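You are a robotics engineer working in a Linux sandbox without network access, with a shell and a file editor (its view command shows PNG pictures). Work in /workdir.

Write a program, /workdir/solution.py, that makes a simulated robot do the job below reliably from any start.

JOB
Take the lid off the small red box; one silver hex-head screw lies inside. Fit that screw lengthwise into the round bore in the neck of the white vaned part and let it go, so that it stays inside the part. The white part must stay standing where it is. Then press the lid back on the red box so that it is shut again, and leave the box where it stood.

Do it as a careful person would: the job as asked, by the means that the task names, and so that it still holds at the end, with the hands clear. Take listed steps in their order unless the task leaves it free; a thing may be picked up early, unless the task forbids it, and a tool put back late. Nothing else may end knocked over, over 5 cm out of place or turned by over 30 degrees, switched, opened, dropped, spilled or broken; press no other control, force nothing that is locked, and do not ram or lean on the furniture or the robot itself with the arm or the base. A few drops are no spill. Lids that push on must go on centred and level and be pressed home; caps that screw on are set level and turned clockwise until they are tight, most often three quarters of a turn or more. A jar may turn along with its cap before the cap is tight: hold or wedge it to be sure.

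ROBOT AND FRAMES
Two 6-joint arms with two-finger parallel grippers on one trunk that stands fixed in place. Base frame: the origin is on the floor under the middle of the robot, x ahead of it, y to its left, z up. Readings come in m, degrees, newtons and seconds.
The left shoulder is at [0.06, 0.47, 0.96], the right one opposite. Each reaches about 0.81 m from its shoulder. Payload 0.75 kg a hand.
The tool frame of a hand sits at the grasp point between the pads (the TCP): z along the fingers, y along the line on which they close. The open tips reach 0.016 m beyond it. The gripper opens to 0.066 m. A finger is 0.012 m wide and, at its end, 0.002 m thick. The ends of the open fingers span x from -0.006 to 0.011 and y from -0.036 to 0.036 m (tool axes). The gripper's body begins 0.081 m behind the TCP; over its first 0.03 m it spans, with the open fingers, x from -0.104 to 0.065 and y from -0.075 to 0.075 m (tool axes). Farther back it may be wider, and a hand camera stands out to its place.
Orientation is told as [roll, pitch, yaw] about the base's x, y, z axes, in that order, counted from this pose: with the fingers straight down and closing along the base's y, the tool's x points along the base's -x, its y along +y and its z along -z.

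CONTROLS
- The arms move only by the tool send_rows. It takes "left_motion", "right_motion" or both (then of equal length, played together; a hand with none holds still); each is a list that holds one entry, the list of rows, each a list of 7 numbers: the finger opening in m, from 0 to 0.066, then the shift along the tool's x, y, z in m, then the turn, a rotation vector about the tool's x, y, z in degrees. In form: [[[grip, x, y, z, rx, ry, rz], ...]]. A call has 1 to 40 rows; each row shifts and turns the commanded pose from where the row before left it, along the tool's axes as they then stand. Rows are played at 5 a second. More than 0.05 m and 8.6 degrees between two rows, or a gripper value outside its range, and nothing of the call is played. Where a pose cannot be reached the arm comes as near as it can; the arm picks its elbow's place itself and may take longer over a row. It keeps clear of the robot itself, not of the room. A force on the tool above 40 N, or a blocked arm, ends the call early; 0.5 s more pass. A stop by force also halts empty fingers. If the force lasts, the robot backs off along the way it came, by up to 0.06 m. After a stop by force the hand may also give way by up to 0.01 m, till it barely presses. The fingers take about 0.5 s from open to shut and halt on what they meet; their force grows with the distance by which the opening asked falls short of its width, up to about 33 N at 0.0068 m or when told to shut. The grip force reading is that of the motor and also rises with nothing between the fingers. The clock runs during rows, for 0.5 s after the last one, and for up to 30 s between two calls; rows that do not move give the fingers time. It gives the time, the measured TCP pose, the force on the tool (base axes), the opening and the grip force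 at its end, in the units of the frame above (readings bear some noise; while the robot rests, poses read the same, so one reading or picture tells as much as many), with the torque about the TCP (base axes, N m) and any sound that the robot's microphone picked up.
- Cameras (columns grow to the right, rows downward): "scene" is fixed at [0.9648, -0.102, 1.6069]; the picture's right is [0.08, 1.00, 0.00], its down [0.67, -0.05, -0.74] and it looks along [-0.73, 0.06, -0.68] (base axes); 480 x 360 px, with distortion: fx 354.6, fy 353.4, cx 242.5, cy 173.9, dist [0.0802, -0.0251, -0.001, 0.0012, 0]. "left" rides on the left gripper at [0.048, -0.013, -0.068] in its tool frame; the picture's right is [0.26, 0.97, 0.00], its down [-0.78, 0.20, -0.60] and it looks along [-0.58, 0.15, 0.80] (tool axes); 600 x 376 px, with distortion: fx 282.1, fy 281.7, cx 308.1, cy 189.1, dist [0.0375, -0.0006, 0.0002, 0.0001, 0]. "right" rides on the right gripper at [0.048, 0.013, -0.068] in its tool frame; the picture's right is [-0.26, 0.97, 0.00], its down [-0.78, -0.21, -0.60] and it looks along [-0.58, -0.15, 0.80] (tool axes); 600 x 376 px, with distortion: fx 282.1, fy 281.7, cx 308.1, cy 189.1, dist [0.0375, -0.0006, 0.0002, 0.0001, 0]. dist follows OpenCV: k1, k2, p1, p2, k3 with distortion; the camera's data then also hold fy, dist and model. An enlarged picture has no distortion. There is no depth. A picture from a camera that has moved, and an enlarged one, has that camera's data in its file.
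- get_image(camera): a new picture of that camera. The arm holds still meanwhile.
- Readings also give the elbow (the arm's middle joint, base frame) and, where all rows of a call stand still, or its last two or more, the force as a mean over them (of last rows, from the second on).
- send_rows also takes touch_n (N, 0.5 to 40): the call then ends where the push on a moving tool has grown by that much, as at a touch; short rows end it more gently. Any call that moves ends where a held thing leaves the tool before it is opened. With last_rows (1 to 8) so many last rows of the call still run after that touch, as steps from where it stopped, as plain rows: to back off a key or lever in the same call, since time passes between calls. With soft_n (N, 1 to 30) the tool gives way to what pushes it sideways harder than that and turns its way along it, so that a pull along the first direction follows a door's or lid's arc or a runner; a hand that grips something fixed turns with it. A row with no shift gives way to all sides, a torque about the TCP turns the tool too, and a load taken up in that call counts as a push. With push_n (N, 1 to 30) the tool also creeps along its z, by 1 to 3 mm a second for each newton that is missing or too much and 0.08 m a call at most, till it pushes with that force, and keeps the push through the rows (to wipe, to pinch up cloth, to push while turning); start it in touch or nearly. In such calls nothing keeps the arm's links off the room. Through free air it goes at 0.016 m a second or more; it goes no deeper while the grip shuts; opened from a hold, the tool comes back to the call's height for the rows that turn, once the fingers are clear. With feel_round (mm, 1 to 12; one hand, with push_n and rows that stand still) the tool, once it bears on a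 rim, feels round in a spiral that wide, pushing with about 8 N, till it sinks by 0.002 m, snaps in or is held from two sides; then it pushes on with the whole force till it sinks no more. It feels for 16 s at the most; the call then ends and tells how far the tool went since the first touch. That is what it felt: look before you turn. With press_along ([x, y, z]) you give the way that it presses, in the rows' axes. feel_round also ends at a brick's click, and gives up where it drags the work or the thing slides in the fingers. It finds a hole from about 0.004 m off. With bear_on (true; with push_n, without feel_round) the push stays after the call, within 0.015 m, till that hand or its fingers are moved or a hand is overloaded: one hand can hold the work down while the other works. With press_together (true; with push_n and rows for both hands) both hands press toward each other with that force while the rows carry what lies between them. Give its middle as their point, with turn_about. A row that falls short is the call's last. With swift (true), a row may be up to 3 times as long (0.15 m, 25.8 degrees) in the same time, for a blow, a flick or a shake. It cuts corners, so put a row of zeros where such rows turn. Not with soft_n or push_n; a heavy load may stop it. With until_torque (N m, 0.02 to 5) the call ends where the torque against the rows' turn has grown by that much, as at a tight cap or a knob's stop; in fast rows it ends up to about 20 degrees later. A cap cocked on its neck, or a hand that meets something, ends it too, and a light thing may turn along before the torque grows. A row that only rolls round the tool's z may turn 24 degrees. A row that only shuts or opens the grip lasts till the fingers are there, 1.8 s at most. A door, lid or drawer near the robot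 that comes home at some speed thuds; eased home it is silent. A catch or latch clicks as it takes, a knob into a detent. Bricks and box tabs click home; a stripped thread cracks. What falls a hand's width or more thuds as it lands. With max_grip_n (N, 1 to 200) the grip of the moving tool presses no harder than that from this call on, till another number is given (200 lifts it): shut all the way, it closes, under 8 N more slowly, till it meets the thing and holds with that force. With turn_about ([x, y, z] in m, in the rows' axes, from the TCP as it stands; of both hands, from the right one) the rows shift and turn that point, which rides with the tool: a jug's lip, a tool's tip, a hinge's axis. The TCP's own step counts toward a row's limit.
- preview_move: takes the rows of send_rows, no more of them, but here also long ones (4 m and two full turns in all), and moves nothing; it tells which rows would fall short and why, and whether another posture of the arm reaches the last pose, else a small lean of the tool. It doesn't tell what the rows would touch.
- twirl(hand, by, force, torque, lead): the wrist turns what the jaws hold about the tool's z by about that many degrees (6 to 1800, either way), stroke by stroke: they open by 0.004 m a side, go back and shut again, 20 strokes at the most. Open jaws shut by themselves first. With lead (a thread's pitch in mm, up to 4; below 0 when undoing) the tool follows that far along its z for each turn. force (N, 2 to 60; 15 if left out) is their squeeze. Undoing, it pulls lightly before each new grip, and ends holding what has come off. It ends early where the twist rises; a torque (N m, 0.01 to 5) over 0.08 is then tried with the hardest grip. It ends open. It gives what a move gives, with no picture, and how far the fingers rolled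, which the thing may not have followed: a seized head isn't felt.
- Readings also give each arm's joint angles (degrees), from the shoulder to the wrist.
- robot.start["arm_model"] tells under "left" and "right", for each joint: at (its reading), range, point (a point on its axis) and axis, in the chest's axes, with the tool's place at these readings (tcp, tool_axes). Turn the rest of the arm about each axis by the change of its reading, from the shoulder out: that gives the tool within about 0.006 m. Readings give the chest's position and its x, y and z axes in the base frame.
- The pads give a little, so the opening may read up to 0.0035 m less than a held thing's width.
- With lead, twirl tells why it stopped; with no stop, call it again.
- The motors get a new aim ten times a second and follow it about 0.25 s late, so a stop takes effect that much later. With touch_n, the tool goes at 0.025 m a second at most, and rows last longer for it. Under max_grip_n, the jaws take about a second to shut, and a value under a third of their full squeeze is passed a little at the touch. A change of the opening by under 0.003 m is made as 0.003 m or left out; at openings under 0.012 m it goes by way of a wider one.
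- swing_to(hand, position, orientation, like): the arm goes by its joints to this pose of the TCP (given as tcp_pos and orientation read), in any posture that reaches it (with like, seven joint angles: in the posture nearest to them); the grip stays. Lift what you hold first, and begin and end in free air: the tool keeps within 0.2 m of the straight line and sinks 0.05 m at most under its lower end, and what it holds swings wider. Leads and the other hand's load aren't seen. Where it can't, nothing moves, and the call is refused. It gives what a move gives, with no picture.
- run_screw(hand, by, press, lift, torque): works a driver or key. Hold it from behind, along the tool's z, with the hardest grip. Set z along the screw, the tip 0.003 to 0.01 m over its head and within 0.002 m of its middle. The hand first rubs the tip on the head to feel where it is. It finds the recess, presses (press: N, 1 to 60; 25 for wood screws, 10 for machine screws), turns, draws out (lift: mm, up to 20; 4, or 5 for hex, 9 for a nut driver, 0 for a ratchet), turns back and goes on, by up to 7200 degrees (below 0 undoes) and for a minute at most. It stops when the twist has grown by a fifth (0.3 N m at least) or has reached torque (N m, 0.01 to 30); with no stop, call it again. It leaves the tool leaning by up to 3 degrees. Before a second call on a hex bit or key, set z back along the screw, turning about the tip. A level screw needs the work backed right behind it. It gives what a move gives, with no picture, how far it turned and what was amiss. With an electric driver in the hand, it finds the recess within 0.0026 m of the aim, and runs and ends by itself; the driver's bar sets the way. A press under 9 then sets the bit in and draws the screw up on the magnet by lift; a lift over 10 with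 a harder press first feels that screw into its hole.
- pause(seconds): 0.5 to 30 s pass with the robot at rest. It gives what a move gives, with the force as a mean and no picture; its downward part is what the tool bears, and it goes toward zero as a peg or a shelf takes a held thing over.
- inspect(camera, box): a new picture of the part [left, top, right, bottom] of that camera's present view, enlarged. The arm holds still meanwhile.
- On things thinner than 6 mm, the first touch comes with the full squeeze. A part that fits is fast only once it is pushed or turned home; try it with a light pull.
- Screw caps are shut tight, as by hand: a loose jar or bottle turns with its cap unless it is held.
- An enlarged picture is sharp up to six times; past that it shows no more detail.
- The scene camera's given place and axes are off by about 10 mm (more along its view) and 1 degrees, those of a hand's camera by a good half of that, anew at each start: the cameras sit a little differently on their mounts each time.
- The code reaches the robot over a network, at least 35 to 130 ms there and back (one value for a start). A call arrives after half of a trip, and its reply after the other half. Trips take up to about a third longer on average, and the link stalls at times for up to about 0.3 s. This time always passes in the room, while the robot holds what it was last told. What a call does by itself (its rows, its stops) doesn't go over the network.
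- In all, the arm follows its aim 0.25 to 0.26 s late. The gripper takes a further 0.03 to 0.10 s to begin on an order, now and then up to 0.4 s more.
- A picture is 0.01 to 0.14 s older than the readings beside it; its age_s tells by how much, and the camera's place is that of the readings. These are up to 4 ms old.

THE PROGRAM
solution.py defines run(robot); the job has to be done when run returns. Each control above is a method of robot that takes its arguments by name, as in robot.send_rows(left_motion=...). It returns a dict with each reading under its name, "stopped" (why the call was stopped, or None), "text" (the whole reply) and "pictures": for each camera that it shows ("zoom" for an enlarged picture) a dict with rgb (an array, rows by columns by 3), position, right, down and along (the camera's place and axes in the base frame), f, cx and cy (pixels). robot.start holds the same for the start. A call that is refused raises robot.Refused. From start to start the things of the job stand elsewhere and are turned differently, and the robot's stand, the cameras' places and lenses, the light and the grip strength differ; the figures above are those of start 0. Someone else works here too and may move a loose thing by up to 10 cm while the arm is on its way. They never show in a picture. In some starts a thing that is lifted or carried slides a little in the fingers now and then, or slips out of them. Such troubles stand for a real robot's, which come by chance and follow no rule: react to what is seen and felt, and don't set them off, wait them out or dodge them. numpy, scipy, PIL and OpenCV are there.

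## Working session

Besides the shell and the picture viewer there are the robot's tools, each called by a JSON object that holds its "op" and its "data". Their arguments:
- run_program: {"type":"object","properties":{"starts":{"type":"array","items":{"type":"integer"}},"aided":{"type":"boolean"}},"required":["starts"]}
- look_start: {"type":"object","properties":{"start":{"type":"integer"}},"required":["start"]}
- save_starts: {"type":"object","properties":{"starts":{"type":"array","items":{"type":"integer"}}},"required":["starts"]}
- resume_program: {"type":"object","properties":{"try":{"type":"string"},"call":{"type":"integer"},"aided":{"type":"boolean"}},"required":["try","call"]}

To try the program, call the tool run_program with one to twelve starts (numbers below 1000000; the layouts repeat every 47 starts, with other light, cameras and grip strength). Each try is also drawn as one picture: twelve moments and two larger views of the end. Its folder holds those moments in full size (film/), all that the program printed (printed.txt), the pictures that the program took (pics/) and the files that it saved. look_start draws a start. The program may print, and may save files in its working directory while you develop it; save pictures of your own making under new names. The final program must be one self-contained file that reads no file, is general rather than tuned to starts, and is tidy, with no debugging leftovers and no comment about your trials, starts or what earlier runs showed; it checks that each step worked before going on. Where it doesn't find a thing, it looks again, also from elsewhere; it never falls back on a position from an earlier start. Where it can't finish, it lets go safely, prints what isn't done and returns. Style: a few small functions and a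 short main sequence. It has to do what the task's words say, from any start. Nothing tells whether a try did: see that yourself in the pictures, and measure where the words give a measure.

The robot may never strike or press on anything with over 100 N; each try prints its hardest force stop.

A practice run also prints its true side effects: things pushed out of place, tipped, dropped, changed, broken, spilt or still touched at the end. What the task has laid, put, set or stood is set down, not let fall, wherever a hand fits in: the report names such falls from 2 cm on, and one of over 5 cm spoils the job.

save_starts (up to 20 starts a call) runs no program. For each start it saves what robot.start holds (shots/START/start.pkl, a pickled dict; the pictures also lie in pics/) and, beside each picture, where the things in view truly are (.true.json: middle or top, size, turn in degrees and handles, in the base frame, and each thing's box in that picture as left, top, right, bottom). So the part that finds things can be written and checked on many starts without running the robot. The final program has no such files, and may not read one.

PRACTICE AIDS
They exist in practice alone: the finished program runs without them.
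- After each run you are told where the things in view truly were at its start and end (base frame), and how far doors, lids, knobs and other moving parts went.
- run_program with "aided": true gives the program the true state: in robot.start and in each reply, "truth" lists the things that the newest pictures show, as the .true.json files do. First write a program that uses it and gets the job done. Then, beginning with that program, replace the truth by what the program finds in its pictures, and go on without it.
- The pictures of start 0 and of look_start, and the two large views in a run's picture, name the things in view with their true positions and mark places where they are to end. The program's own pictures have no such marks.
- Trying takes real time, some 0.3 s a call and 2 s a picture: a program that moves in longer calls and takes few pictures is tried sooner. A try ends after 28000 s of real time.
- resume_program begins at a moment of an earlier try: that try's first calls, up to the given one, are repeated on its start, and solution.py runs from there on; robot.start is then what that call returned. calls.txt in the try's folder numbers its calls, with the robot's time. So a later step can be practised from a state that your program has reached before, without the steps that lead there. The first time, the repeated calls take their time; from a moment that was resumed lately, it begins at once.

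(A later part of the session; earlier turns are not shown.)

```bash
cd /workdir; cat dev/src/b_see.py dev/src/c_room.py
```

```text
# ---------------------------------------------------------------- the red box and its lid

def slab(half_x, half_y, radius, heights):
    """The corners of an upright block with rounded vertical edges."""
    angles = np.linspace(0, np.pi / 2, 4)
    corner = np.c_[half_x + radius * (np.cos(angles) - 1), half_y + radius * (np.sin(angles) - 1)]
    return np.array([[sx * x, sy * y, z] for (x, y), sx, sy, z in product(corner, (1, -1), (1, -1), heights)])


OPEN_BOX = [np.vstack([slab(*BOX[:2], 0.006, (0.002, BOX[2])), slab(*BOX[:2] - 0.0012, 0.006, (0,))])]
LOOSE_LID = [slab(*LID[:2], 0.001, (0, LID[2])), slab(*HANDLE[:2], 0.002, (LID[2], HANDLE[2] - 0.0005))]
SHUT_BOX = OPEN_BOX + [part + BOX[2] * Z for part in LOOSE_LID]


def redness(view):
    """How red each pixel is once the colour cast is taken out, and the mask of the red ones."""
    rgb = cv2.GaussianBlur(view.rgb, (0, 0), 0.7)
    plain = rgb[(rgb.max(2) < 1.7 * rgb.min(2)) & (rgb[..., 1] > 25)]
    if len(plain) > 500:
        rgb = rgb / np.median(plain / plain[:, 1:2], axis=0)
    red = rgb[..., 0] - rgb[..., 1]
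    mask = (red > 0.36 * rgb[..., 0]) & (red > 14) & (rgb[..., 0] > 1.15 * rgb[..., 2])
    return red, cv2.morphologyEx(mask.astype(np.uint8), cv2.MORPH_OPEN, np.ones((3, 3), np.uint8))


def red_patches(view, hidden=()):
    """Each sizeable red patch: its convex hull, and those points of its outline that are true edges."""
    (red, mask), clear, patches = redness(view), view.clear(hidden), []
    for contour in cv2.findContours(mask * clear, cv2.RETR_EXTERNAL, cv2.CHAIN_APPROX_NONE)[0]:
        if cv2.contourArea(contour) < 400:
            continue
        hull, pixels = cv2.convexHull(contour), contour[:, 0].astype(float)
        normals = -normals_of(np.roll(pixels, -3, 0) - np.roll(pixels, 3, 0))
        probes = pixels[:, None] + normals[:, None] * np.arange(-3, 3.1, 0.25)[:, None]
        levels = sample(red, probes)
        inside = np.clip((levels - levels[:, -1:]) / (levels[:, :1] - levels[:, -1:] + 1e-6), 0, 1).mean(1)
        edge = pixels + normals * (6.25 * inside - 3.125)[:, None]
        dent = np.array([cv2.pointPolygonTest(hull, tuple(p), True) for p in pixels])
        good = (sample(clear, probes[:, -1], 0) > 0) & (dent < 0.04 * np.sqrt(cv2.contourArea(hull)))
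        if good.sum() > 30:
            patches.append((hull[:, 0], edge[good][::1 + good.sum() // 150]))
    return patches


def outline_misses(view, camera, pixels, shape):
    """Signed distances in pixels from the silhouette of a shape, seen from a camera pose in its frame."""
    misses = []
    for part in shape:
        corners = view.project(part, camera)
        hull = corners[cv2.convexHull(corners.astype(np.float32), returnPoints=False)[:, 0]]
        normals = normals_of(np.roll(hull, -1, 0) - hull)
        misses.append((pixels @ normals.T - (hull * normals).sum(1)).max(1))
    return np.min(misses, 0)


def robust_fit(misses, x, spread, scales):
    first = x
    for scale in scales:
        x = least_squares(lambda y: np.r_[misses(y), scale * np.tanh((y - first) / spread / 3) * 3], x,
                          loss="cauchy", f_scale=scale, x_scale=spread, max_nfev=20).x
    return x


def fit_red(sightings, shape, pose):
    """Fit the place of a red thing together with the joint errors of the arms that saw it.
    Gives its pose, those errors, and by how many pixels the worst of the outlines misses."""
    hands = list(dict.fromkeys(view.hand for view, _ in sightings))
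    errors = lambda x: dict(zip(hands, x[3:].reshape(-1, 6)))
    place = lambda x: standing(*x[:3], pose[2, 3])

    def misses(x):
        return [outline_misses(view, inv(place(x)) @ view.hand.fk(view.q + errors(x)[view.hand]) @ view.hand.camera,
                               pixels, shape) for view, pixels in sightings]

    x = robust_fit(lambda x: np.concatenate(misses(x)), np.r_[pose[:2, 3], yaw_of(pose), np.ravel([h.usual_error for h in hands])],
                   np.r_[0.03, 0.03, 15, [0.02] * 6 * len(hands)], (20, 5, 2, 0.7))
    return place(x), errors(x), max(np.percentile(np.abs(m), 70) for m in misses(x))


def recognise(view, shape, near=None, hidden=()):
    """The pose, joint errors and edge points of the red patch that has this shape; None if there is none."""
    corners, fits = np.vstack(shape), []
    for hull, pixels in red_patches(view, hidden):
        middle = view.onto(hull, TABLE + corners[:, 2].mean()).mean(0)
        if norm(middle - (view.pose if near is None else near)[:3, 3]) > (0.8 if near is None else 0.16):
            continue
        for yaw in (0, 60, -60):
            pose, errors, miss = fit_red([(view, pixels)], shape, standing(*middle[:2], yaw + (0 if near is None else yaw_of(near))))
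            seen = view.project(apply(pose, corners), view.hand.fk(view.q + errors[view.hand]) @ view.hand.camera)
            share = cv2.contourArea(hull) / cv2.contourArea(cv2.convexHull(seen.astype(np.float32)))
            if miss < 1.2 and 0.6 < share < 1.15 and np.abs(errors[view.hand] - view.hand.usual_error).max() < 0.12:
                fits.append((miss, pose, errors[view.hand], pixels))
                if miss < 0.5:
                    break
    return min(fits, key=lambda fit: fit[0])[1:] if fits else None


def fit_held_lid(view, expected):
    """The lid's pose in the frame of the hand that holds it."""
    patches = red_patches(view)
    if not patches:
        raise Trouble("the lid is not in the hand")
    pixels = max(patches, key=lambda patch: cv2.contourArea(patch[0]))[1]
    grasp = frame(position=HANDLE[2] / 2 * Z)
    place = lambda x: expected @ grasp @ frame(cv2.Rodrigues(x[3:])[0], x[:3]) @ inv(grasp)
    misses = lambda x: outline_misses(view, inv(place(x)) @ view.hand.camera, pixels, LOOSE_LID[:1])
    x = robust_fit(misses, np.zeros(6), np.array([0.004, 0.003, 0.004, 0.04, 0.08, 0.08]), (20, 5, 2, 0.7))
    note("held lid", x[:3] * 1e3, np.degrees(x[3:]), np.percentile(np.abs(misses(x)), [50, 70, 90]))  # dbg
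    if np.median(np.abs(misses(x))) > 1.5:
        raise Trouble("the lid is not in the hand")
    return place(x)


def find_screw(view, floor, mask):
    """The pose of the bright, screw-sized streak within a mask, lying at this height; its head is toward +y."""
    light = cv2.GaussianBlur(view.rgb.min(2), (0, 0), 0.8)
    if mask.sum() < 500:
        return None
    bright = ((light > 1.5 * np.median(light[mask]) + 12) & mask).astype(np.uint8)
    count, labels = cv2.connectedComponents(cv2.morphologyEx(bright, cv2.MORPH_CLOSE, np.ones((7, 7))))
    found = []
    for label in range(1, count):
        points = view.onto(np.argwhere(labels == label)[:, ::-1], floor + HEAD / 2)[:, :2]
        if len(points) > 60:
            axes = np.linalg.svd(points - points.mean(0), full_matrices=False)[2]
            along, across = axes @ points.T
            low, high = np.percentile(along, [0.5, 99.5])
            breadth = np.ptp(np.percentile(across, [2, 98]))
            note("   streak", round(high - low, 4), round(breadth, 4), len(points))  # dbg
            if abs(high - low - SCREW) < 0.014 and 0.004 < breadth < 0.026:
                middle = np.array([(low + high) / 2, np.median(across)]) @ axes
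                head = axes[0] * np.sign(across[along > (low + high) / 2].std() - across[along < (low + high) / 2].std())
                found.append((abs(high - low - SCREW), standing(*middle, np.degrees(np.arctan2(-head[0], head[1])), floor)))
    return min(found, key=lambda item: item[0])[1] if found else None


# ---------------------------------------------------------------- the white part and the bench

def circle(radius, z, count=36):
    angles = np.linspace(0, 2 * np.pi, count, endpoint=False)
    return np.c_[radius * np.cos(angles), radius * np.sin(angles), np.full(count, z)]


def grid(low, high, gap):
    xs, ys = np.meshgrid(np.arange(low[0], high[0], gap), np.arange(low[1], high[1], gap), indexing="ij")
    return np.dstack([xs, ys, np.zeros_like(xs)])


def spot_mouth(view, around, span, hidden):
    """The likeliest place of the white part's mouth in a view, and how well it stands out there."""
    places, clear = grid(around[:2] - span, around[:2] + span, 0.003).reshape(-1, 1, 3), view.clear(hidden)
    places = places[sample(clear, view.project(places[:, 0] + PART_TOP * Z), 0) > 0]
    if len(places) == 0:
        return around, 0
    light = np.log(cv2.GaussianBlur(view.rgb.min(2), (0, 0), 1.2) + 15)
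    light = np.where(clear, light - np.median(light[clear]), 0)
    ring = lambda image, radius, z: sample(image, view.project(places + circle(radius, z, 16)))
    rim = ring(light, (NECK + BORE) / 2, PART_TOP)
    edges = sum(np.minimum(rim - ring(light, radius, PART_TOP), 0.4).mean(1) for radius in (BORE - 0.005, NECK + 0.005))
    foot = np.median(ring(light, 0.035, TABLE + 0.075) + 1 - ring(clear, 0.035, TABLE + 0.075), 1)
    score = edges * np.maximum(np.minimum(np.median(rim, 1), foot + 0.4), 0)
    return places[score.argmax(), 0] + PART_TOP * Z, score.max()


def find_mouth(view, around, span, hidden=()):
    """The middle of the bore's mouth, from the two edges of its bright rim; None if it does not show."""
    def contour(x):
        pixels = [view.project(x + circle(radius, 0, 60)) for radius in (BORE, NECK)]
        normals = [side * normals_of(np.roll(p, -1, 0) - np.roll(p, 1, 0)) for p, side in zip(pixels, (-1, 1))]
        return np.vstack(pixels), np.vstack(normals)

    mouth, score = spot_mouth(view, around, span, hidden)
    if score < 0.15:
        span < 0.2 and note("   no mouth", round(score, 2))  # dbg
        return None
    mouth, share = fit_edges(view.grey, view.clear(hidden), contour, mouth, np.array([0.02, 0.02, 0.008]))
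    note("   mouth", mouth * 1e3, round(score, 2), round(share, 2))  # dbg
    return mouth if share > 0.45 and abs(mouth[2] - PART_TOP) < 0.025 else None


CELL = 0.005
BENCH = grid((0.1, -0.6), (0.8, 0.65), CELL) + TABLE * Z


def bare_bench(view, seeds, box):
    """Which cells of BENCH a view shows as the smooth surface that runs round the seed points, or as the box."""
    soft = cv2.GaussianBlur(np.log(view.grey + 20), (0, 0), 1.2)
    smooth = (np.hypot(*np.gradient(soft)) < 0.012) & view.clear()
    labels = cv2.connectedComponents(cv2.erode(smooth.astype(np.uint8), np.ones((3, 3))))[1]
    votes = np.bincount(sample(labels, view.project(seeds), 0).astype(int))
    bench = np.isin(labels, [label for label in np.flatnonzero(votes >= 6) if label]) | view.covered(box) & view.clear()
    return sample(cv2.dilate(bench.astype(np.uint8), np.ones((7, 7))), view.project(BENCH), 0) > 0


def map_bench(views, box, mouth):
    """Two maps of distances: to whatever is not bare bench, and to the large unknown things that stand on it."""
    seeds = np.vstack([box[:3, 3] + circle(0.08, 0), [p for p in circle(0.07, TABLE) + mouth * [1, 1, 0] if p[0] > mouth[0]]])
    bare = np.any([bare_bench(view, seeds, apply(box, np.vstack(SHUT_BOX))) for view in views], 0)
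    wider_than = lambda mask, size: cv2.morphologyEx(mask.astype(np.uint8), cv2.MORPH_OPEN, cv2.getStructuringElement(
        cv2.MORPH_ELLIPSE, (int(size / CELL),) * 2)) > 0
    taken = wider_than(~bare, 0.016)
    tall = wider_than(taken & (np.cumsum(bare, 0) > 4) & (norm(BENCH[..., :2] - mouth[:2], axis=2) > 0.08), 0.056)
    return [CELL * distance_transform_edt(~mask) for mask in (taken, tall)]


def lookup(distances, points):
    return map_coordinates(distances, ((points[:, :2] - BENCH[0, 0, :2]) / CELL).T, order=0, mode="nearest")


# ---------------------------------------------------------------- calibration

FINGER_EDGES = np.array([[[17.5, 22.35, -30], [7.98, 2.14, 17.19]], [[7.98, -0.07, 17.19], [-1.85, -0.07, 17.19]],
                         [[-1.85, -0.07, 17.19], [-22.52, 5.62, -40]]]) / 1000


def calibrate_camera(hand, views):
    """Find how the camera really sits on the hand, from the silhouette of the open fingers."""
    view, grey = views[0], np.max([v.grey for v in views], 0)
    points, ahead = [], []
    for side, ((a, b), count) in product((1, -1), zip(FINGER_EDGES + Y * OPEN / 2, (20, 6, 20))):
        line = np.linspace(a, b, count + 2)[1:-1] * [1, side, 1]
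        points += list(line)
        ahead += list(line - side * 0.01 * (b - a) * [1, side, 1])
    camera = lambda x: shifted(hand.mount, x[:3]) @ frame(cv2.Rodrigues(x[3:])[0])

    def contour(x):
        pixels = view.project(points, camera(x))
        return pixels, normals_of(view.project(ahead, camera(x)) - pixels)

    grid = np.array(list(product(np.arange(-0.018, 0.0181, 0.0015), repeat=3)))
    pixels, normals = view.project(points - grid[:, None], hand.mount), contour(np.zeros(6))[1]
    soft = cv2.GaussianBlur(np.log(grey + 10), (0, 0), 1.5)
    rise = np.clip(sample(soft, pixels + 2 * normals) - sample(soft, pixels - 2 * normals), -0.1, 0.4)
    x, share = fit_edges(grey, view.valid, contour, np.r_[grid[rise.mean(1).argmax()], 0, 0, 0], np.repeat([0.005, 0.006], 3))
    if share < 0.4:
        raise Trouble(f"the {hand.name} camera does not show its fingers")
    hand.camera = camera(x)

# ---------------------------------------------------------------- keeping clear

def shell(low, high, gap=0.012):
    """Points over the faces of a block."""
    axes = [np.linspace(a, b, int((b - a) / gap) + 2) for a, b in zip(low, high)]
    points = np.array(list(product(*axes)))
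    return points[(np.isclose(points, low) | np.isclose(points, high)).any(1)]


def finger_points(width, sides=(1, -1)):
    z, knots = np.arange(0.016, -0.076, -0.005), [-0.075, -0.047, -0.03, -0.01, 0.016]
    xs = [np.interp(z, knots, v) for v in ([-0.02, -0.03, -0.021, -0.012, -0.003], [0.02, 0.03, 0.021, 0.014, 0.008])]
    ys = [np.interp(z, knots, v) + width / 2 for v in ([0.007, 0.006, 0.004, 0.002, 0], [0.027, 0.027, 0.022, 0.013, 0.002])]
    return np.vstack([np.c_[x, side * y, z] for x, y, side in product(xs, ys, sides)])


GRIPPER = np.vstack([shell([-0.02, -0.075, -0.098], [0.02, 0.075, -0.075]),
                     shell([-0.105, -0.025, -0.137], [-0.058, 0.025, -0.093]),
                     shell([0.042, -0.03, -0.092], [0.065, 0.03, -0.062]),
                     shell([-0.038, -0.033, -0.23], [0.033, 0.033, -0.09], 0.018)])


OVERHEAD = ([0.51, 0.12, 1.17], [0.57, 0.02, 1.05])    # the scanner and its leads fill the room beyond these corners
SLABS = {"box": np.array([LID[0], LID[1], BOX[2] + HANDLE[2]]), "lid": np.array([LID[0], LID[1], HANDLE[2]])}
LID_POINTS = shell(LID * [-1, -1, 0], LID, 0.02)
SCREW_POINTS = shell([-HEAD / 2, -SCREW / 2, 0.002], [HEAD / 2, SCREW / 2, HEAD], 0.02)
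FOREARM = np.array([[radius * c, radius * s, along] for radius, (c, s, _), along in product([0.04], circle(1, 0, 8), np.arange(0, 0.25, 0.03))])


def body(hand, q, width=None):
    """Points over an arm from the forearm to the fingertips."""
    points, axes = hand.pivots(q)
    across = np.cross(axes[2], axes[3])
    forearm = frame(np.c_[axes[2], across, axes[3] * np.sign(axes[3] @ (points[2] - points[4]))], points[4])
    tool = np.vstack([finger_points(hand.grip if width is None else width), GRIPPER])
    return np.vstack([apply(hand.fk(q), tool), apply(forearm, FOREARM)])


def outside(excess):
    """Signed distance from a solid, given how far each point lies beyond each of its faces."""
    return norm(np.maximum(excess, 0), axis=1) + np.minimum(excess.max(1), 0)


def from_block(points, pose, size):
    p = apply(inv(pose), points)
    return outside(np.c_[np.abs(p[:, :2]) - size[:2], p[:, 2] - size[2], -p[:, 2]]).min()


def from_part(points, mouth):
    """Clearance from the white part: a wide foot and a narrow neck."""
    return min(outside(np.c_[norm(points[:, :2] - mouth[:2], axis=1) - radius, points[:, 2] - mouth[2] + below]).min()
               for radius, below in ((0.05, 0.09), (NECK + 0.003, 0)))


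class Cell:
    """The two hands, and what is known of the things on the bench."""

    def __init__(self, robot):
        self.hands = [Hand(robot, "left"), Hand(robot, "right")]
        self.box = self.lid = self.mouth = self.home = self.free = self.tall = None
        self.shut = True

    def other(self, hand):
        return self.hands[hand is self.hands[0]]

    def beside(self, hand, q=None):
        """A function that gives the clearance of points from the other arm, as it stands or at a posture."""
        other = self.other(hand)
        tree = cKDTree(body(other, other.angles if q is None else q))
        return lambda points: tree.query(points, distance_upper_bound=0.06)[0].min() - 0.008

    def gap(self, points):
        """Clearance from the bench, the things that stand on it (but for the red ones) and what hangs over it."""
        above = points[:, 2] - PART_TOP
        gaps = [(points[:, 2] - TABLE).min() + 0.008] + [np.max(corner - points, axis=1).min() for corner in OVERHEAD]
        if self.tall is None:
            return min(*gaps, above.min())
        return min(*gaps, np.maximum(lookup(self.tall, points), above).min(), from_part(points, self.mouth))

    def red_gap(self, points):
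        poses = {"box": self.box, "lid": self.lid}
        return min([from_block(points, pose, SLABS[name]) for name, pose in poses.items() if pose is not None], default=1)

    def room_for(self, pose, margin):
        """Whether the bench is bare under a box or lid at this pose."""
        points = apply(pose, LID_POINTS)
        return lookup(self.free, points).min() > margin and from_part(points, self.mouth) > 0.02

    def posture(self, hand, pose, width, margin=0.015, tips=True, beside=None):
        """Joint angles for a pose, if it is in reach with a bent wrist and clear of things; else None."""
        q = hand.posture(pose)
        if q is None or abs(q[4]) < 0.25:
            return None
        points = body(hand, q, width)
        points = points if tips else points[norm(points - pose[:3, 3], axis=1) > 0.045]
        return q if min(self.gap(points), (beside or self.beside(hand))(points)) > margin else None


def home(hand):
    return frame(DOWN, (0.27, 0.36 * hand.side, 1.12))


def retreats(hand, q):
    """A posture, and the same with the hand raised and drawn in, more and more."""
    pose = hand.fk(q)
    inward = turn(Z, hand.azimuth(pose[:3, 3])) @ -X
    poses = [shifted(pose, up * Z + back * inward) for up, back in sorted(product((0, 0.06, 0.13, 0.2), (0, 0.08, 0.16)), key=sum)[1:]]
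    return [q] + [p for p in map(hand.posture, poses) if p is not None and np.abs(p - q).max() < 1.5]


def travel(cell, hand, goal):
    """Swing to a posture, by way of other postures where things are in the way."""
    if goal is None:
        raise Trouble(f"the {hand.name} hand does not reach")
    beside = cell.beside(hand)

    def gap(q):
        points = np.vstack([body(hand, q), apply(hand.fk(q), hand.load)])
        return min(cell.gap(points), cell.red_gap(points), beside(points))

    need = min(0.028, gap(hand.angles), max(gap(goal), 0.008)) - 0.004
    clear = lambda a, b: all(gap(q) > need for q in np.linspace(a, b, int(np.abs(b - a).sum() / 0.07) + 2))
    if clear(hand.angles, goal):
        return hand.swing(goal)
    starts, ends = ([q for q in retreats(hand, end) if clear(q, end)] for end in (hand.angles, goal))
    for detour in ([], [hand.posture(home(hand))]):
        for i, j in sorted(product(range(len(starts)), range(len(ends))), key=sum):
            way = [starts[i], *detour, ends[j]]
            if all(map(clear, way, way[1:])):
                return hand.swing(*way[i == 0:], *[goal][:j])
    raise Trouble(f"the {hand.name} hand has no clear way")


def park(cell, hand):
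    hand.error = hand.usual_error
    if distance(hand.pose, home(hand)) > 0.04:
        travel(cell, hand, hand.posture(home(hand)))
    hand.jaws(hand.grip if len(hand.load) else OPEN)


def view_pose(hand, rotation, target, length, laden=False):
    """The pose from which the camera sees a target at this distance: between the open fingers, or past a load."""
    ray = turn(X, 15 * hand.side) @ turn(Y, -14) @ Z if laden else turn(Y, -21) @ Z
    return frame(rotation, target - rotation @ (hand.camera[:3, 3] * [1, laden, 1] + length * ray))


def outlooks(cell, hand, target, lengths, height=TABLE):
    """Clear postures that keep the hand above a height and show a target, each with the camera's place."""
    found = []
    for azimuth, lean, roll in product((-30, 0, 30), (0, 20, 40, 55), (-50, 0, 50, -130, 130)):
        for length in lengths:
            pose = view_pose(hand, pointing(hand.azimuth(target) + azimuth, lean, roll), target, length, len(hand.load) > 0)
            if hand.reaches(pose) and apply(pose, np.vstack([TIP, GRIPPER]))[:, 2].min() > height + 0.03:
                q = cell.posture(hand, pose, hand.grip, 0.03)
                if q is not None and cell.red_gap(body(hand, q)) > 0.03:
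                    found.append((q, (pose @ hand.camera)[:3, 3]))
                    break
    return found
```

```bash
cd /workdir; cat dev/src/e_look.py dev/debug.py dev/build.sh; cat solution.py; ls runs/026_start1 runs/026_start1/pics runs/027_start1/pics
```

```text
# ---------------------------------------------------------------- looking for things

SWEEPS = ((0, 0.06), (0, 0.0), (15, 0.03))    # lean of the hand, and where a row of views begins


def sweep(cell, hand, lean, start):
    """Views of the bench from a row of places above it."""
    views = []
    for y in start + 0.13 * np.arange(3):
        travel(cell, hand, hand.posture(frame(pointing(0, lean), (0.28, y * hand.side, 1.09))))
        views.append(hand.look())
    park(cell, hand)
    return views


def spread_out(choices, count):
    """So many of the outlooks, as unlike each other as can be."""
    chosen = sorted(choices, key=lambda choice: norm(choice[0][[3, 5]]))[:1]
    while chosen and len(chosen) < min(count, len(choices)):
        chosen.append(max(choices, key=lambda c: min(norm((c[0] - d[0]) * [2, 2, 2, 1, 1, 0.5]) for d in chosen)))
    return [posture for posture, _ in chosen]


def calibrate_arms(cell, box):
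    """Find the errors of the joint readings from views of the box; gives the box's pose and the views."""
    sightings = []
    for hand in cell.hands:
        for posture in spread_out(outlooks(cell, hand, apply(box, 0.03 * Z), (0.22, 0.26, 0.3, 0.35, 0.4), PART_TOP), 5):
            travel(cell, hand, posture)
            view = hand.look()
            found = recognise(view, SHUT_BOX, box)
            sightings += [(view, found[2])] if found else []
        park(cell, hand)
    if min(sum(view.hand is hand for view, _ in sightings) for hand in cell.hands) < 2:
        raise Trouble("a hand does not get a good sight of the box")
    box, errors, miss = fit_red(sightings, SHUT_BOX, box)
    note("calibrated", len(sightings), round(miss, 2), *[np.degrees(e) for e in errors.values()])  # dbg
    if miss > 5:
        raise Trouble("the views of the box disagree")
    for hand in cell.hands:
        hand.error = hand.usual_error = errors[hand]
    return box, [view for view, _ in sightings]


def survey(cell):
    """Find the box and the white part, calibrate cameras and arms, and map the bench."""
    views, box = [], None
    for row in SWEEPS:
        for hand in cell.hands:
            views += sweep(cell, hand, *row)
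            calibrate_camera(hand, [view for view in views if view.hand is hand])
        if box is None:
            seen = max(filter(None, (recognise(view, SHUT_BOX) for view in views)), key=lambda found: len(found[2]), default=None)
            box, more = calibrate_arms(cell, seen[0]) if seen else (None, [])
        mouth = None if box is None else first(find_mouth(view, box[:3, 3], 0.45) for view in views[::-1])
        if mouth is not None:
            cell.box, cell.mouth = box, np.r_[mouth[:2], PART_TOP]
            cell.free, cell.tall = map_bench(views + more, box, mouth)
            return
    raise Trouble("the red box and the white part were not both found")


def search(cell, hand, target, spot, height=PART_TOP, cost=None):
    """What spot() finds in a view: first from outlooks on the target, then from all over the bench."""
    choices, hand.error = outlooks(cell, hand, target, (0.2, 0.25, 0.3, 0.36), height), hand.usual_error
    for posture in [min(choices, key=cost)[0]] * bool(cost and choices) + spread_out(choices, 2):
        travel(cell, hand, posture)
        found = spot(hand.look())
        if found is not None:
            return found
    park(cell, hand)
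    lookers = [h for h in cell.hands if h.pose[2, 3] > PART_TOP]
    return first(spot(view) for row in SWEEPS for looker in lookers for view in sweep(cell, looker, *row))


def in_the_way(cell, hand, name=None):
    """The bodies that may hide a thing from this hand's camera."""
    other, red = cell.other(hand), {"box": (cell.box, OPEN_BOX), "lid": (cell.lid, LOOSE_LID)}
    bodies = [apply(other.pose, points) for points in (finger_points(other.width, [1]), finger_points(other.width, [-1]), GRIPPER)]
    bodies += [apply(pose, np.vstack(shape)) for key, (pose, shape) in red.items() if name not in (None, key) and pose is not None]
    return bodies + [apply(hand.pose, hand.load)]


def check_part(cell, hand, near, within=0.12):
    """Before a hand takes up a posture near the white part, see that the part still stands where it did."""
    if near is None or from_part(body(hand, near), cell.mouth) > within:
        return
    mouth = search(cell, hand, cell.mouth, lambda view: find_mouth(view, cell.mouth, 0.14, in_the_way(cell, view.hand)),
                   cost=lambda choice: norm((choice[0] - near) * [2, 2, 2, 1, 1, 0.5]) + 3 * norm((choice[1] - cell.mouth)[:2]))
    if mouth is None:
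        raise Trouble("the white part is not to be seen")
    if norm((mouth - cell.mouth)[:2]) > 0.022:
        cell.mouth = np.r_[mouth[:2], PART_TOP]
        raise Trouble("the white part has been moved")


def locate(cell, hand, name, rotation, length):
    """Go close to the box or the lid, turned as the hand will work, and see just where it is from there."""
    known, shape = getattr(cell, name), LOOSE_LID if name == "lid" else SHUT_BOX if cell.shut else OPEN_BOX
    target, hand.error = apply(known, 0.01 * Z if name == "lid" else 0.035 * Z), hand.usual_error
    spot = lambda view: recognise(view, shape, known, in_the_way(cell, view.hand, name))
    travel(cell, hand, hand.posture(view_pose(hand, rotation, target, length)))
    close = spot(hand.look())
    found = close or search(cell, hand, target, spot)
    if found is None:
        raise Trouble(f"the {name} is not to be seen")
    twist = (yaw_of(inv(known) @ found[0]) + 90) % 180 - 90
    setattr(cell, name, standing(*found[0][:2, 3], yaw_of(known) + twist))
    note("  located", name, hand.name, (found[0] - known)[:2, 3] * 1e3, round(twist, 1), np.degrees(found[1] - hand.usual_error), off_truth(name, found[0]))  # dbg
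    if not close or distance(found[0], known) > 0.035 or abs(twist) > 20:
        raise Trouble(f"the {name} is not where it was")
    hand.error = found[1]


import time, pickle
np.set_printoptions(precision=1, suppress=True, linewidth=220)
class Watch:
    def __init__(s, robot):
        s.robot, s.start, s.Refused, s.truth, s.t, s.n, s.pics = robot, robot.start, robot.Refused, {}, 0, 0, []
        s.take(robot.start)
    def take(s, r):
        s.t = r.get("time_s", s.t)
        for k in s.truth: s.truth[k]["old"] = "~"
        for t in r.get("truth", []) or []: s.truth[t["name"]] = dict(t, old="")
        for l in r["text"].splitlines():
            if not l.startswith(("left_", "right_", "chest", "time_s", "truth", "arm_model")) and s.n and "picture" not in l and "joints allow" not in l and l != "taken": print("   TEXT", s.n, l[:260])
    def __getattr__(s, k):
        def f(**a):
            r = getattr(s.robot, k)(**a); s.n += 1; s.take(r); return r
        return f
def watch(robot):
    global W
    W = Watch(robot); return W
def note(*a): print("%3d" % W.n, *a)
def state():
    out = []
    for k, n in (("parts box", "B"), ("parts box lid", "L"), ("boxed bolt", "S"), ("calibration master", "W")):
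        t = W.truth.get(k)
        if t: out.append("%s%s(%.1f %.1f %.1f y%d t%d)" % (n, t["old"], *(np.array(t["centre"]) * 1e3), t["yaw"], t["tilt"]))
    return " ".join(out)
def off_truth(name, pose):
    t = W.truth.get({"box": "parts box", "lid": "parts box lid"}[name])
    return t and ("off", (pose[:2, 3] - t["centre"][:2]) * 1e3)
def snapshot(cell, hand=None):
    if W.truth: W.get_image(camera=hand.name if hand else "scene")
_look = Hand.look
def _logged(self):
    p = self.robot.get_image(camera=self.name)["pictures"][self.name]
    W.pics.append(dict(n=W.n, hand=self.name, pic=p, q=self.q, width=self.width, error=self.error, usual=self.usual_error, camera=self.camera, truth={k: dict(v) for k, v in W.truth.items()}))
    return View(p, self)
Hand.look = _logged
_run = run
def run(robot):
    t = time.process_time()
    try: _run(robot)
    finally:
        print("cpu", round(time.process_time() - t), "sim", W.t, "calls", W.n)
        pickle.dump((dict(robot.start), W.pics), open("looks.pkl", "wb"))
cd /workdir
if [ "$1" = final ]; then cat dev/src/[a-s]_*.py | grep -v '# dbg$' > solution.py; else cat dev/src/[a-s]_*.py dev/debug.py $2 > solution.py; fi
python3 -c "import ast;ast.parse(open('solution.py').read())"; wc -l solution.py
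def run(robot):
    s=robot.start
    print({k:v for k,v in s.items() if k.startswith(('left_','right_'))})
    r=robot.get_image(camera='left'); print([(t['name'],t['centre'],t['yaw'],t['tilt']) for t in r['truth'] if 'box' in t['name']])
    robot.inspect(camera='left',box=[170,20,430,183]); robot.get_image(camera='right'); robot.inspect(camera='scene',box=[110,230,230,320])
runs/026_start1:
calls.txt
film
film.png
pics
printed.txt
solution.py

runs/026_start1/pics:
086_left.json
086_left.png
087_zoom.json
087_zoom.png
088_right.json
088_right.png
089_zoom.json
089_zoom.png

runs/027_start1/pics:
085_left.json
085_left.png
086_zoom.json
086_zoom.png
087_right.json
087_right.png
088_zoom.json
088_zoom.png
```

```bash
cd /workdir; python3 dev/mont.py 2 1 runs/026_start1/pics/086_left.png runs/027_start1/pics/085_left.png runs/026_start1/pics/088_right.png runs/027_start1/pics/087_right.png runs/026_start1/pics/089_zoom.png runs/027_start1/pics/088_zoom.png; cat dev/mont.py; cat runs/022_start1/printed.txt | cut -c1-260; cat runs/025_start1/printed.txt | cut -c1-260
```

```text
import sys,glob,cv2,numpy as np
# usage: mont.py cols scale files...
cols=int(sys.argv[1]); sc=float(sys.argv[2]); fs=sys.argv[3:]
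ims=[]
for f in fs:
    im=cv2.imread(f); c=np.zeros((376,600,3),np.uint8)
    k=min(600/im.shape[1],376/im.shape[0],1); im=cv2.resize(im,None,fx=k,fy=k,interpolation=cv2.INTER_AREA)
    c[:im.shape[0],:im.shape[1]]=im[:376,:600]
    cv2.putText(c,'/'.join(f.split('/')[-3:]).replace('pics/','')[:-4],(5,18),0,0.55,(0,255,255),1); ims.append(cv2.resize(c,None,fx=sc,fy=sc,interpolation=cv2.INTER_AREA if sc<1 else cv2.INTER_CUBIC))
while len(ims)%cols: ims.append(ims[0]*0)
cv2.imwrite('/workdir/dev/v.png',np.vstack([np.hstack(ims[i:i+cols]) for i in range(0,len(ims),cols)]))
 18   sighting left (array([ 394. , -108.7]), np.float64(0.7))
 21   sighting left (array([ 390.2, -101. ]), np.float64(1.5))
 23   sighting left (array([403.9, -95.9]), np.float64(1.0))
 26   sighting left (array([391.2, -99.4]), np.float64(0.4))
 28   sighting left (array([401.8, -96.8]), np.float64(2.1))
 32   sighting right (array([355.6, -98.5]), np.float64(-2.2))
 34   sighting right (array([ 390.9, -109.2]), np.float64(-0.3))
 37   sighting right (array([ 393.1, -112.2]), np.float64(-0.0))
 40   sighting right (array([ 380.3, -103.7]), np.float64(-1.4))
 43   sighting right (array([ 395.5, -122.2]), np.float64(0.8))
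 44 calibrated 10 4.41 [ 0.7 -1.5  2.1 -2.5 -2.6 -1.3] [ 0.4 -0.1  0.  -2.5 -0.2 -0.4]
 44    no mouth 0.06
 44    no mouth 0.07
 44    no mouth 0.07
 44    no mouth 0.02
 44    mouth [432.5 136.  941.9] 0.4 0.93
 44 done survey B(380.0 -110.0 802.0 y-90 t0) L(380.0 -110.0 835.0 y-90 t0) W(433.0 131.0 860.0 y160 t0)
 44 plan right [0. 0.] 0 [ 56.7  40.7 100.7 -12.  -23.7 -26.6]
 46    mouth [437.4 129.  944.9] 0.7 0.66
 49   located box right [-6.6 -3.6] 0.1 [-0.1  0.   0.2  0.8  0.4 -0. ] ('off', array([-1.7, -5. ]))
 52   at handle [-0.3  0.5  0.2]
 54   gripped 0.049 B(380.0 -110.0 802.0 y-90 t0) L(380.0 -110.0 835.0 y-90 t0) W(433.0 131.0 860.0 y160 t0)
 57    mouth [434.9 135.5 941. ] 0.38 0.61
 59   located box left [ 3.  11.8] 1.0 [-0.1  0.5  0.2  0.4  0.2  0.6] ('off', array([1.2, 7.8]))
   HEARD 64 heard: pop
 64   pull 5 0 heard: pop [ 0.9 -0.2  0.7] [ 4.1 -1.3  2. ] B(385.0 -113.0 803.0 y-88 t0) L(385.0 -111.0 837.0 y-90 t1) W(433.0 131.0 860.0 y160 t0)
 71 held lid [ 2.8 -0.  -0.5] [-0.1  1.3  0.2] [0.1 0.4 3.7]
 74   lid laid B(383.0 -120.0 802.0 y-87 t0) L(382.0 -239.0 790.0 y-89 t1) W(433.0 131.0 860.0 y160 t0)
 77 done take_lid_off B(383.0 -120.0 802.0 y-87 t0) L(382.0 -238.0 790.0 y-89 t0) W(433.0 131.0 860.0 y160 t0)
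 81    streak 0.0581 0.0086 750
 81    streak 0.0282 0.0023 106
 81 screw [-0.4 12.1] -1.7 B(383.0 -120.0 802.0 y-87 t0) L(382.0 -238.0 790.0 y-89 t0) S(382.0 -107.0 793.0 y-87 t0) W(433.0 131.0 860.0 y160 t0)
 85    no mouth 0.1
 87    no mouth 0.04
 89    mouth [439.9 116.2 938.9] 0.52 0.57
Not done: fit_screw the white part has been moved
cpu 7 sim 241.1 calls 89
 45 calibrated 10 0.97 [ 1.   0.1 -0.1 -2.3 -1.3 -0.8] [ 0.4  0.   0.1 -2.4 -0.3  0.6]
 45    mouth [433.9 132.2 940.5] 0.38 0.96
 45 done survey B(380.0 -110.0 802.0 y-90 t0) L(380.0 -110.0 835.0 y-90 t0) W(433.0 131.0 860.0 y160 t0)
 45 plan right [0. 0.] -1 [ 56.7  40.7 100.6 -13.3 -23.7 -25.7]
 47   located box right [-1.1  0.9] -0.2 [ 0.  -0.1 -0.   0.4  0.1 -0. ] ('off', array([ 1.8, -1.5]))
 52   at handle [1.4 0.2 1.4]
 54   gripped 0.049 B(380.0 -109.0 803.0 y-90 t0) L(380.0 -109.0 836.0 y-90 t0) W(433.0 131.0 860.0 y160 t0)
 56    mouth [435.6 130.1 939.2] 0.35 0.84
 58   located box left [0.8 0.8] 2.6 [-0.1  0.   0.1  0.2  0.5  0.3] ('off', array([ 2.5, -2.6]))
 64   pull 5 0  [3.7 0.3 2.2] [ 4.  -2.1  2.2] B(384.0 -112.0 805.0 y-89 t0) L(384.0 -111.0 838.0 y-89 t0) W(433.0 131.0 860.0 y160 t0)
 65   pull 7 1.5  [5.3 0.9 2.8] [ 5.5 -1.7  3. ] B(386.0 -111.0 806.0 y-89 t1) L(385.0 -111.0 838.0 y-89 t1) W(433.0 131.0 860.0 y160 t0)
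 66   pull 9 3  [ 5.5  2.1 -0.2] [ 7.2 -0.4  3.9] B(388.0 -110.0 806.0 y-89 t1) L(387.0 -110.0 839.0 y-89 t1) W(433.0 131.0 860.0 y160 t0)
 67   pull 11 4.5  [ 4.8  4.1 -7.7] [8.6 1.5 4.7] B(389.0 -108.0 806.0 y-89 t1) L(388.0 -108.0 839.0 y-89 t1) W(433.0 131.0 860.0 y160 t0)
 68   pull 13 6  [  3.3   5.  -13. ] [9.6 3.4 6.4] B(391.0 -107.0 807.0 y-89 t3) L(390.0 -106.0 840.0 y-89 t2) W(433.0 131.0 860.0 y160 t0)
   TEXT 69 stopped in row 2 (right hand): the held thing left the tool; the commanded pose is now the measured one
Not done: take_lid_off stopped in row 2 (right hand): the held thing left the tool; the commanded pose is now the measured one
cpu 7 sim 191.9 calls 69
```

View /workdir/dev/v.png

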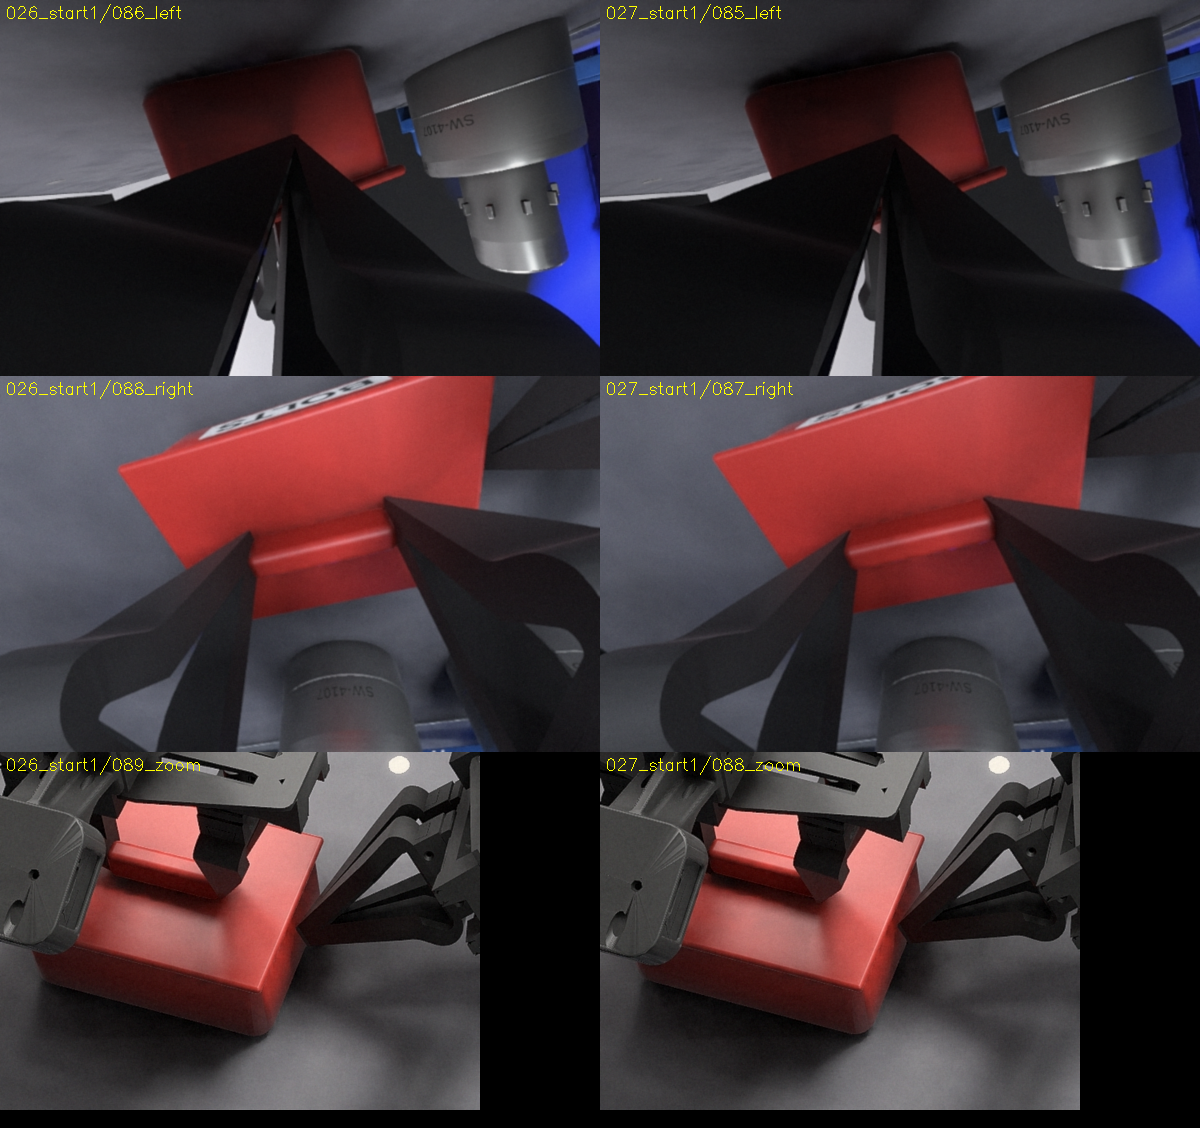

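```bash
cd /workdir; sed -n 52,68p runs/022_start1/calls.txt | cut -c1-700; echo; sed -n 52,72p runs/025_start1/calls.txt | cut -c1-700; cat runs/026_start1/printed.txt runs/027_start1/printed.txt; ls runs/022_start1
```

```text
52 160.6 s send_rows
53 161.3 s send_rows
54 162.8 s send_rows
55 164.0 s send_rows
56 171.6 s send_rows
57 171.7 s get_image
58 180.0 s send_rows
59 180.1 s get_image
60 181.6 s send_rows
61 182.3 s send_rows
62 183.5 s send_rows
63 184.2 s send_rows
64 185.2 s send_rows
65 185.3 s get_image
66 186.4 s send_rows
67 187.6 s send_rows
68 188.6 s send_rows

52 163.5 s send_rows
53 164.2 s send_rows
54 165.7 s send_rows
55 173.4 s send_rows
56 173.4 s get_image
57 179.9 s send_rows
58 180.0 s get_image
59 181.2 s send_rows
60 182.6 s send_rows
61 183.3 s send_rows
62 184.5 s send_rows
63 185.3 s send_rows
64 186.2 s send_rows
65 187.2 s send_rows
66 188.2 s send_rows
67 189.1 s send_rows
68 190.1 s send_rows
69 191.9 s send_rows
{'left_tcp_pos': [0.3863, -0.0348, 0.8163], 'left_orientation': [44.2, -47.0, -112.0], 'left_contact_force': [-9.3, 17.9, 5.9], 'left_wrist_torque': [-0.32, -0.15, 0.06], 'left_width': 0.0, 'left_grip_force': 20.5, 'left_joint angles': [56.4, 40.6, 0.0, 101.0, -5.9, -22.3, -28.8], 'left_elbow': [0.1932, 0.2702, 1.1488], 'right_tcp_pos': [0.3825, -0.1136, 0.8478], 'right_orientation': [1.7, 0.7, -1.8], 'right_contact_force': [2.7, -1.3, -0.3], 'right_wrist_torque': [0.25, -0.11, -0.08], 'right_width': 0.049, 'right_grip_force': 25.8, 'right_joint angles': [47.2, 32.1, 0.0, 84.6, 1.9, 62.5, 48.1], 'right_elbow': [0.2031, -0.3161, 1.182]}
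[('parts box', [0.383, -0.113, 0.803], -90.0, 0), ('parts box lid', [0.383, -0.113, 0.835], -90.0, 0)]
{'left_tcp_pos': [0.3852, -0.0344, 0.817], 'left_orientation': [44.5, -47.2, -111.4], 'left_contact_force': [-0.7, 9.1, -7.2], 'left_wrist_torque': [0.15, 0.03, -0.05], 'left_width': 0.0, 'left_grip_force': 20.5, 'left_joint angles': [56.8, 40.4, 0.0, 101.4, -3.2, -22.8, -30.8], 'left_elbow': [0.1912, 0.2692, 1.1498], 'right_tcp_pos': [0.3859, -0.1127, 0.85], 'right_orientation': [0.7, 1.2, -1.6], 'right_contact_force': [1.0, -4.7, -0.3], 'right_wrist_torque': [0.14, -0.17, -0.05], 'right_width': 0.049, 'right_grip_force': 25.7, 'right_joint angles': [47.1, 33.1, 0.0, 82.4, 1.5, 64.8, 48.0], 'right_elbow': [0.2061, -0.3141, 1.179]}
[('parts box', [0.383, -0.112, 0.804], -90.0, 0), ('parts box lid', [0.383, -0.112, 0.837], -90.0, 0)]
calls.txt
film
film.png
looks.pkl
pics
printed.txt
solution.py
```

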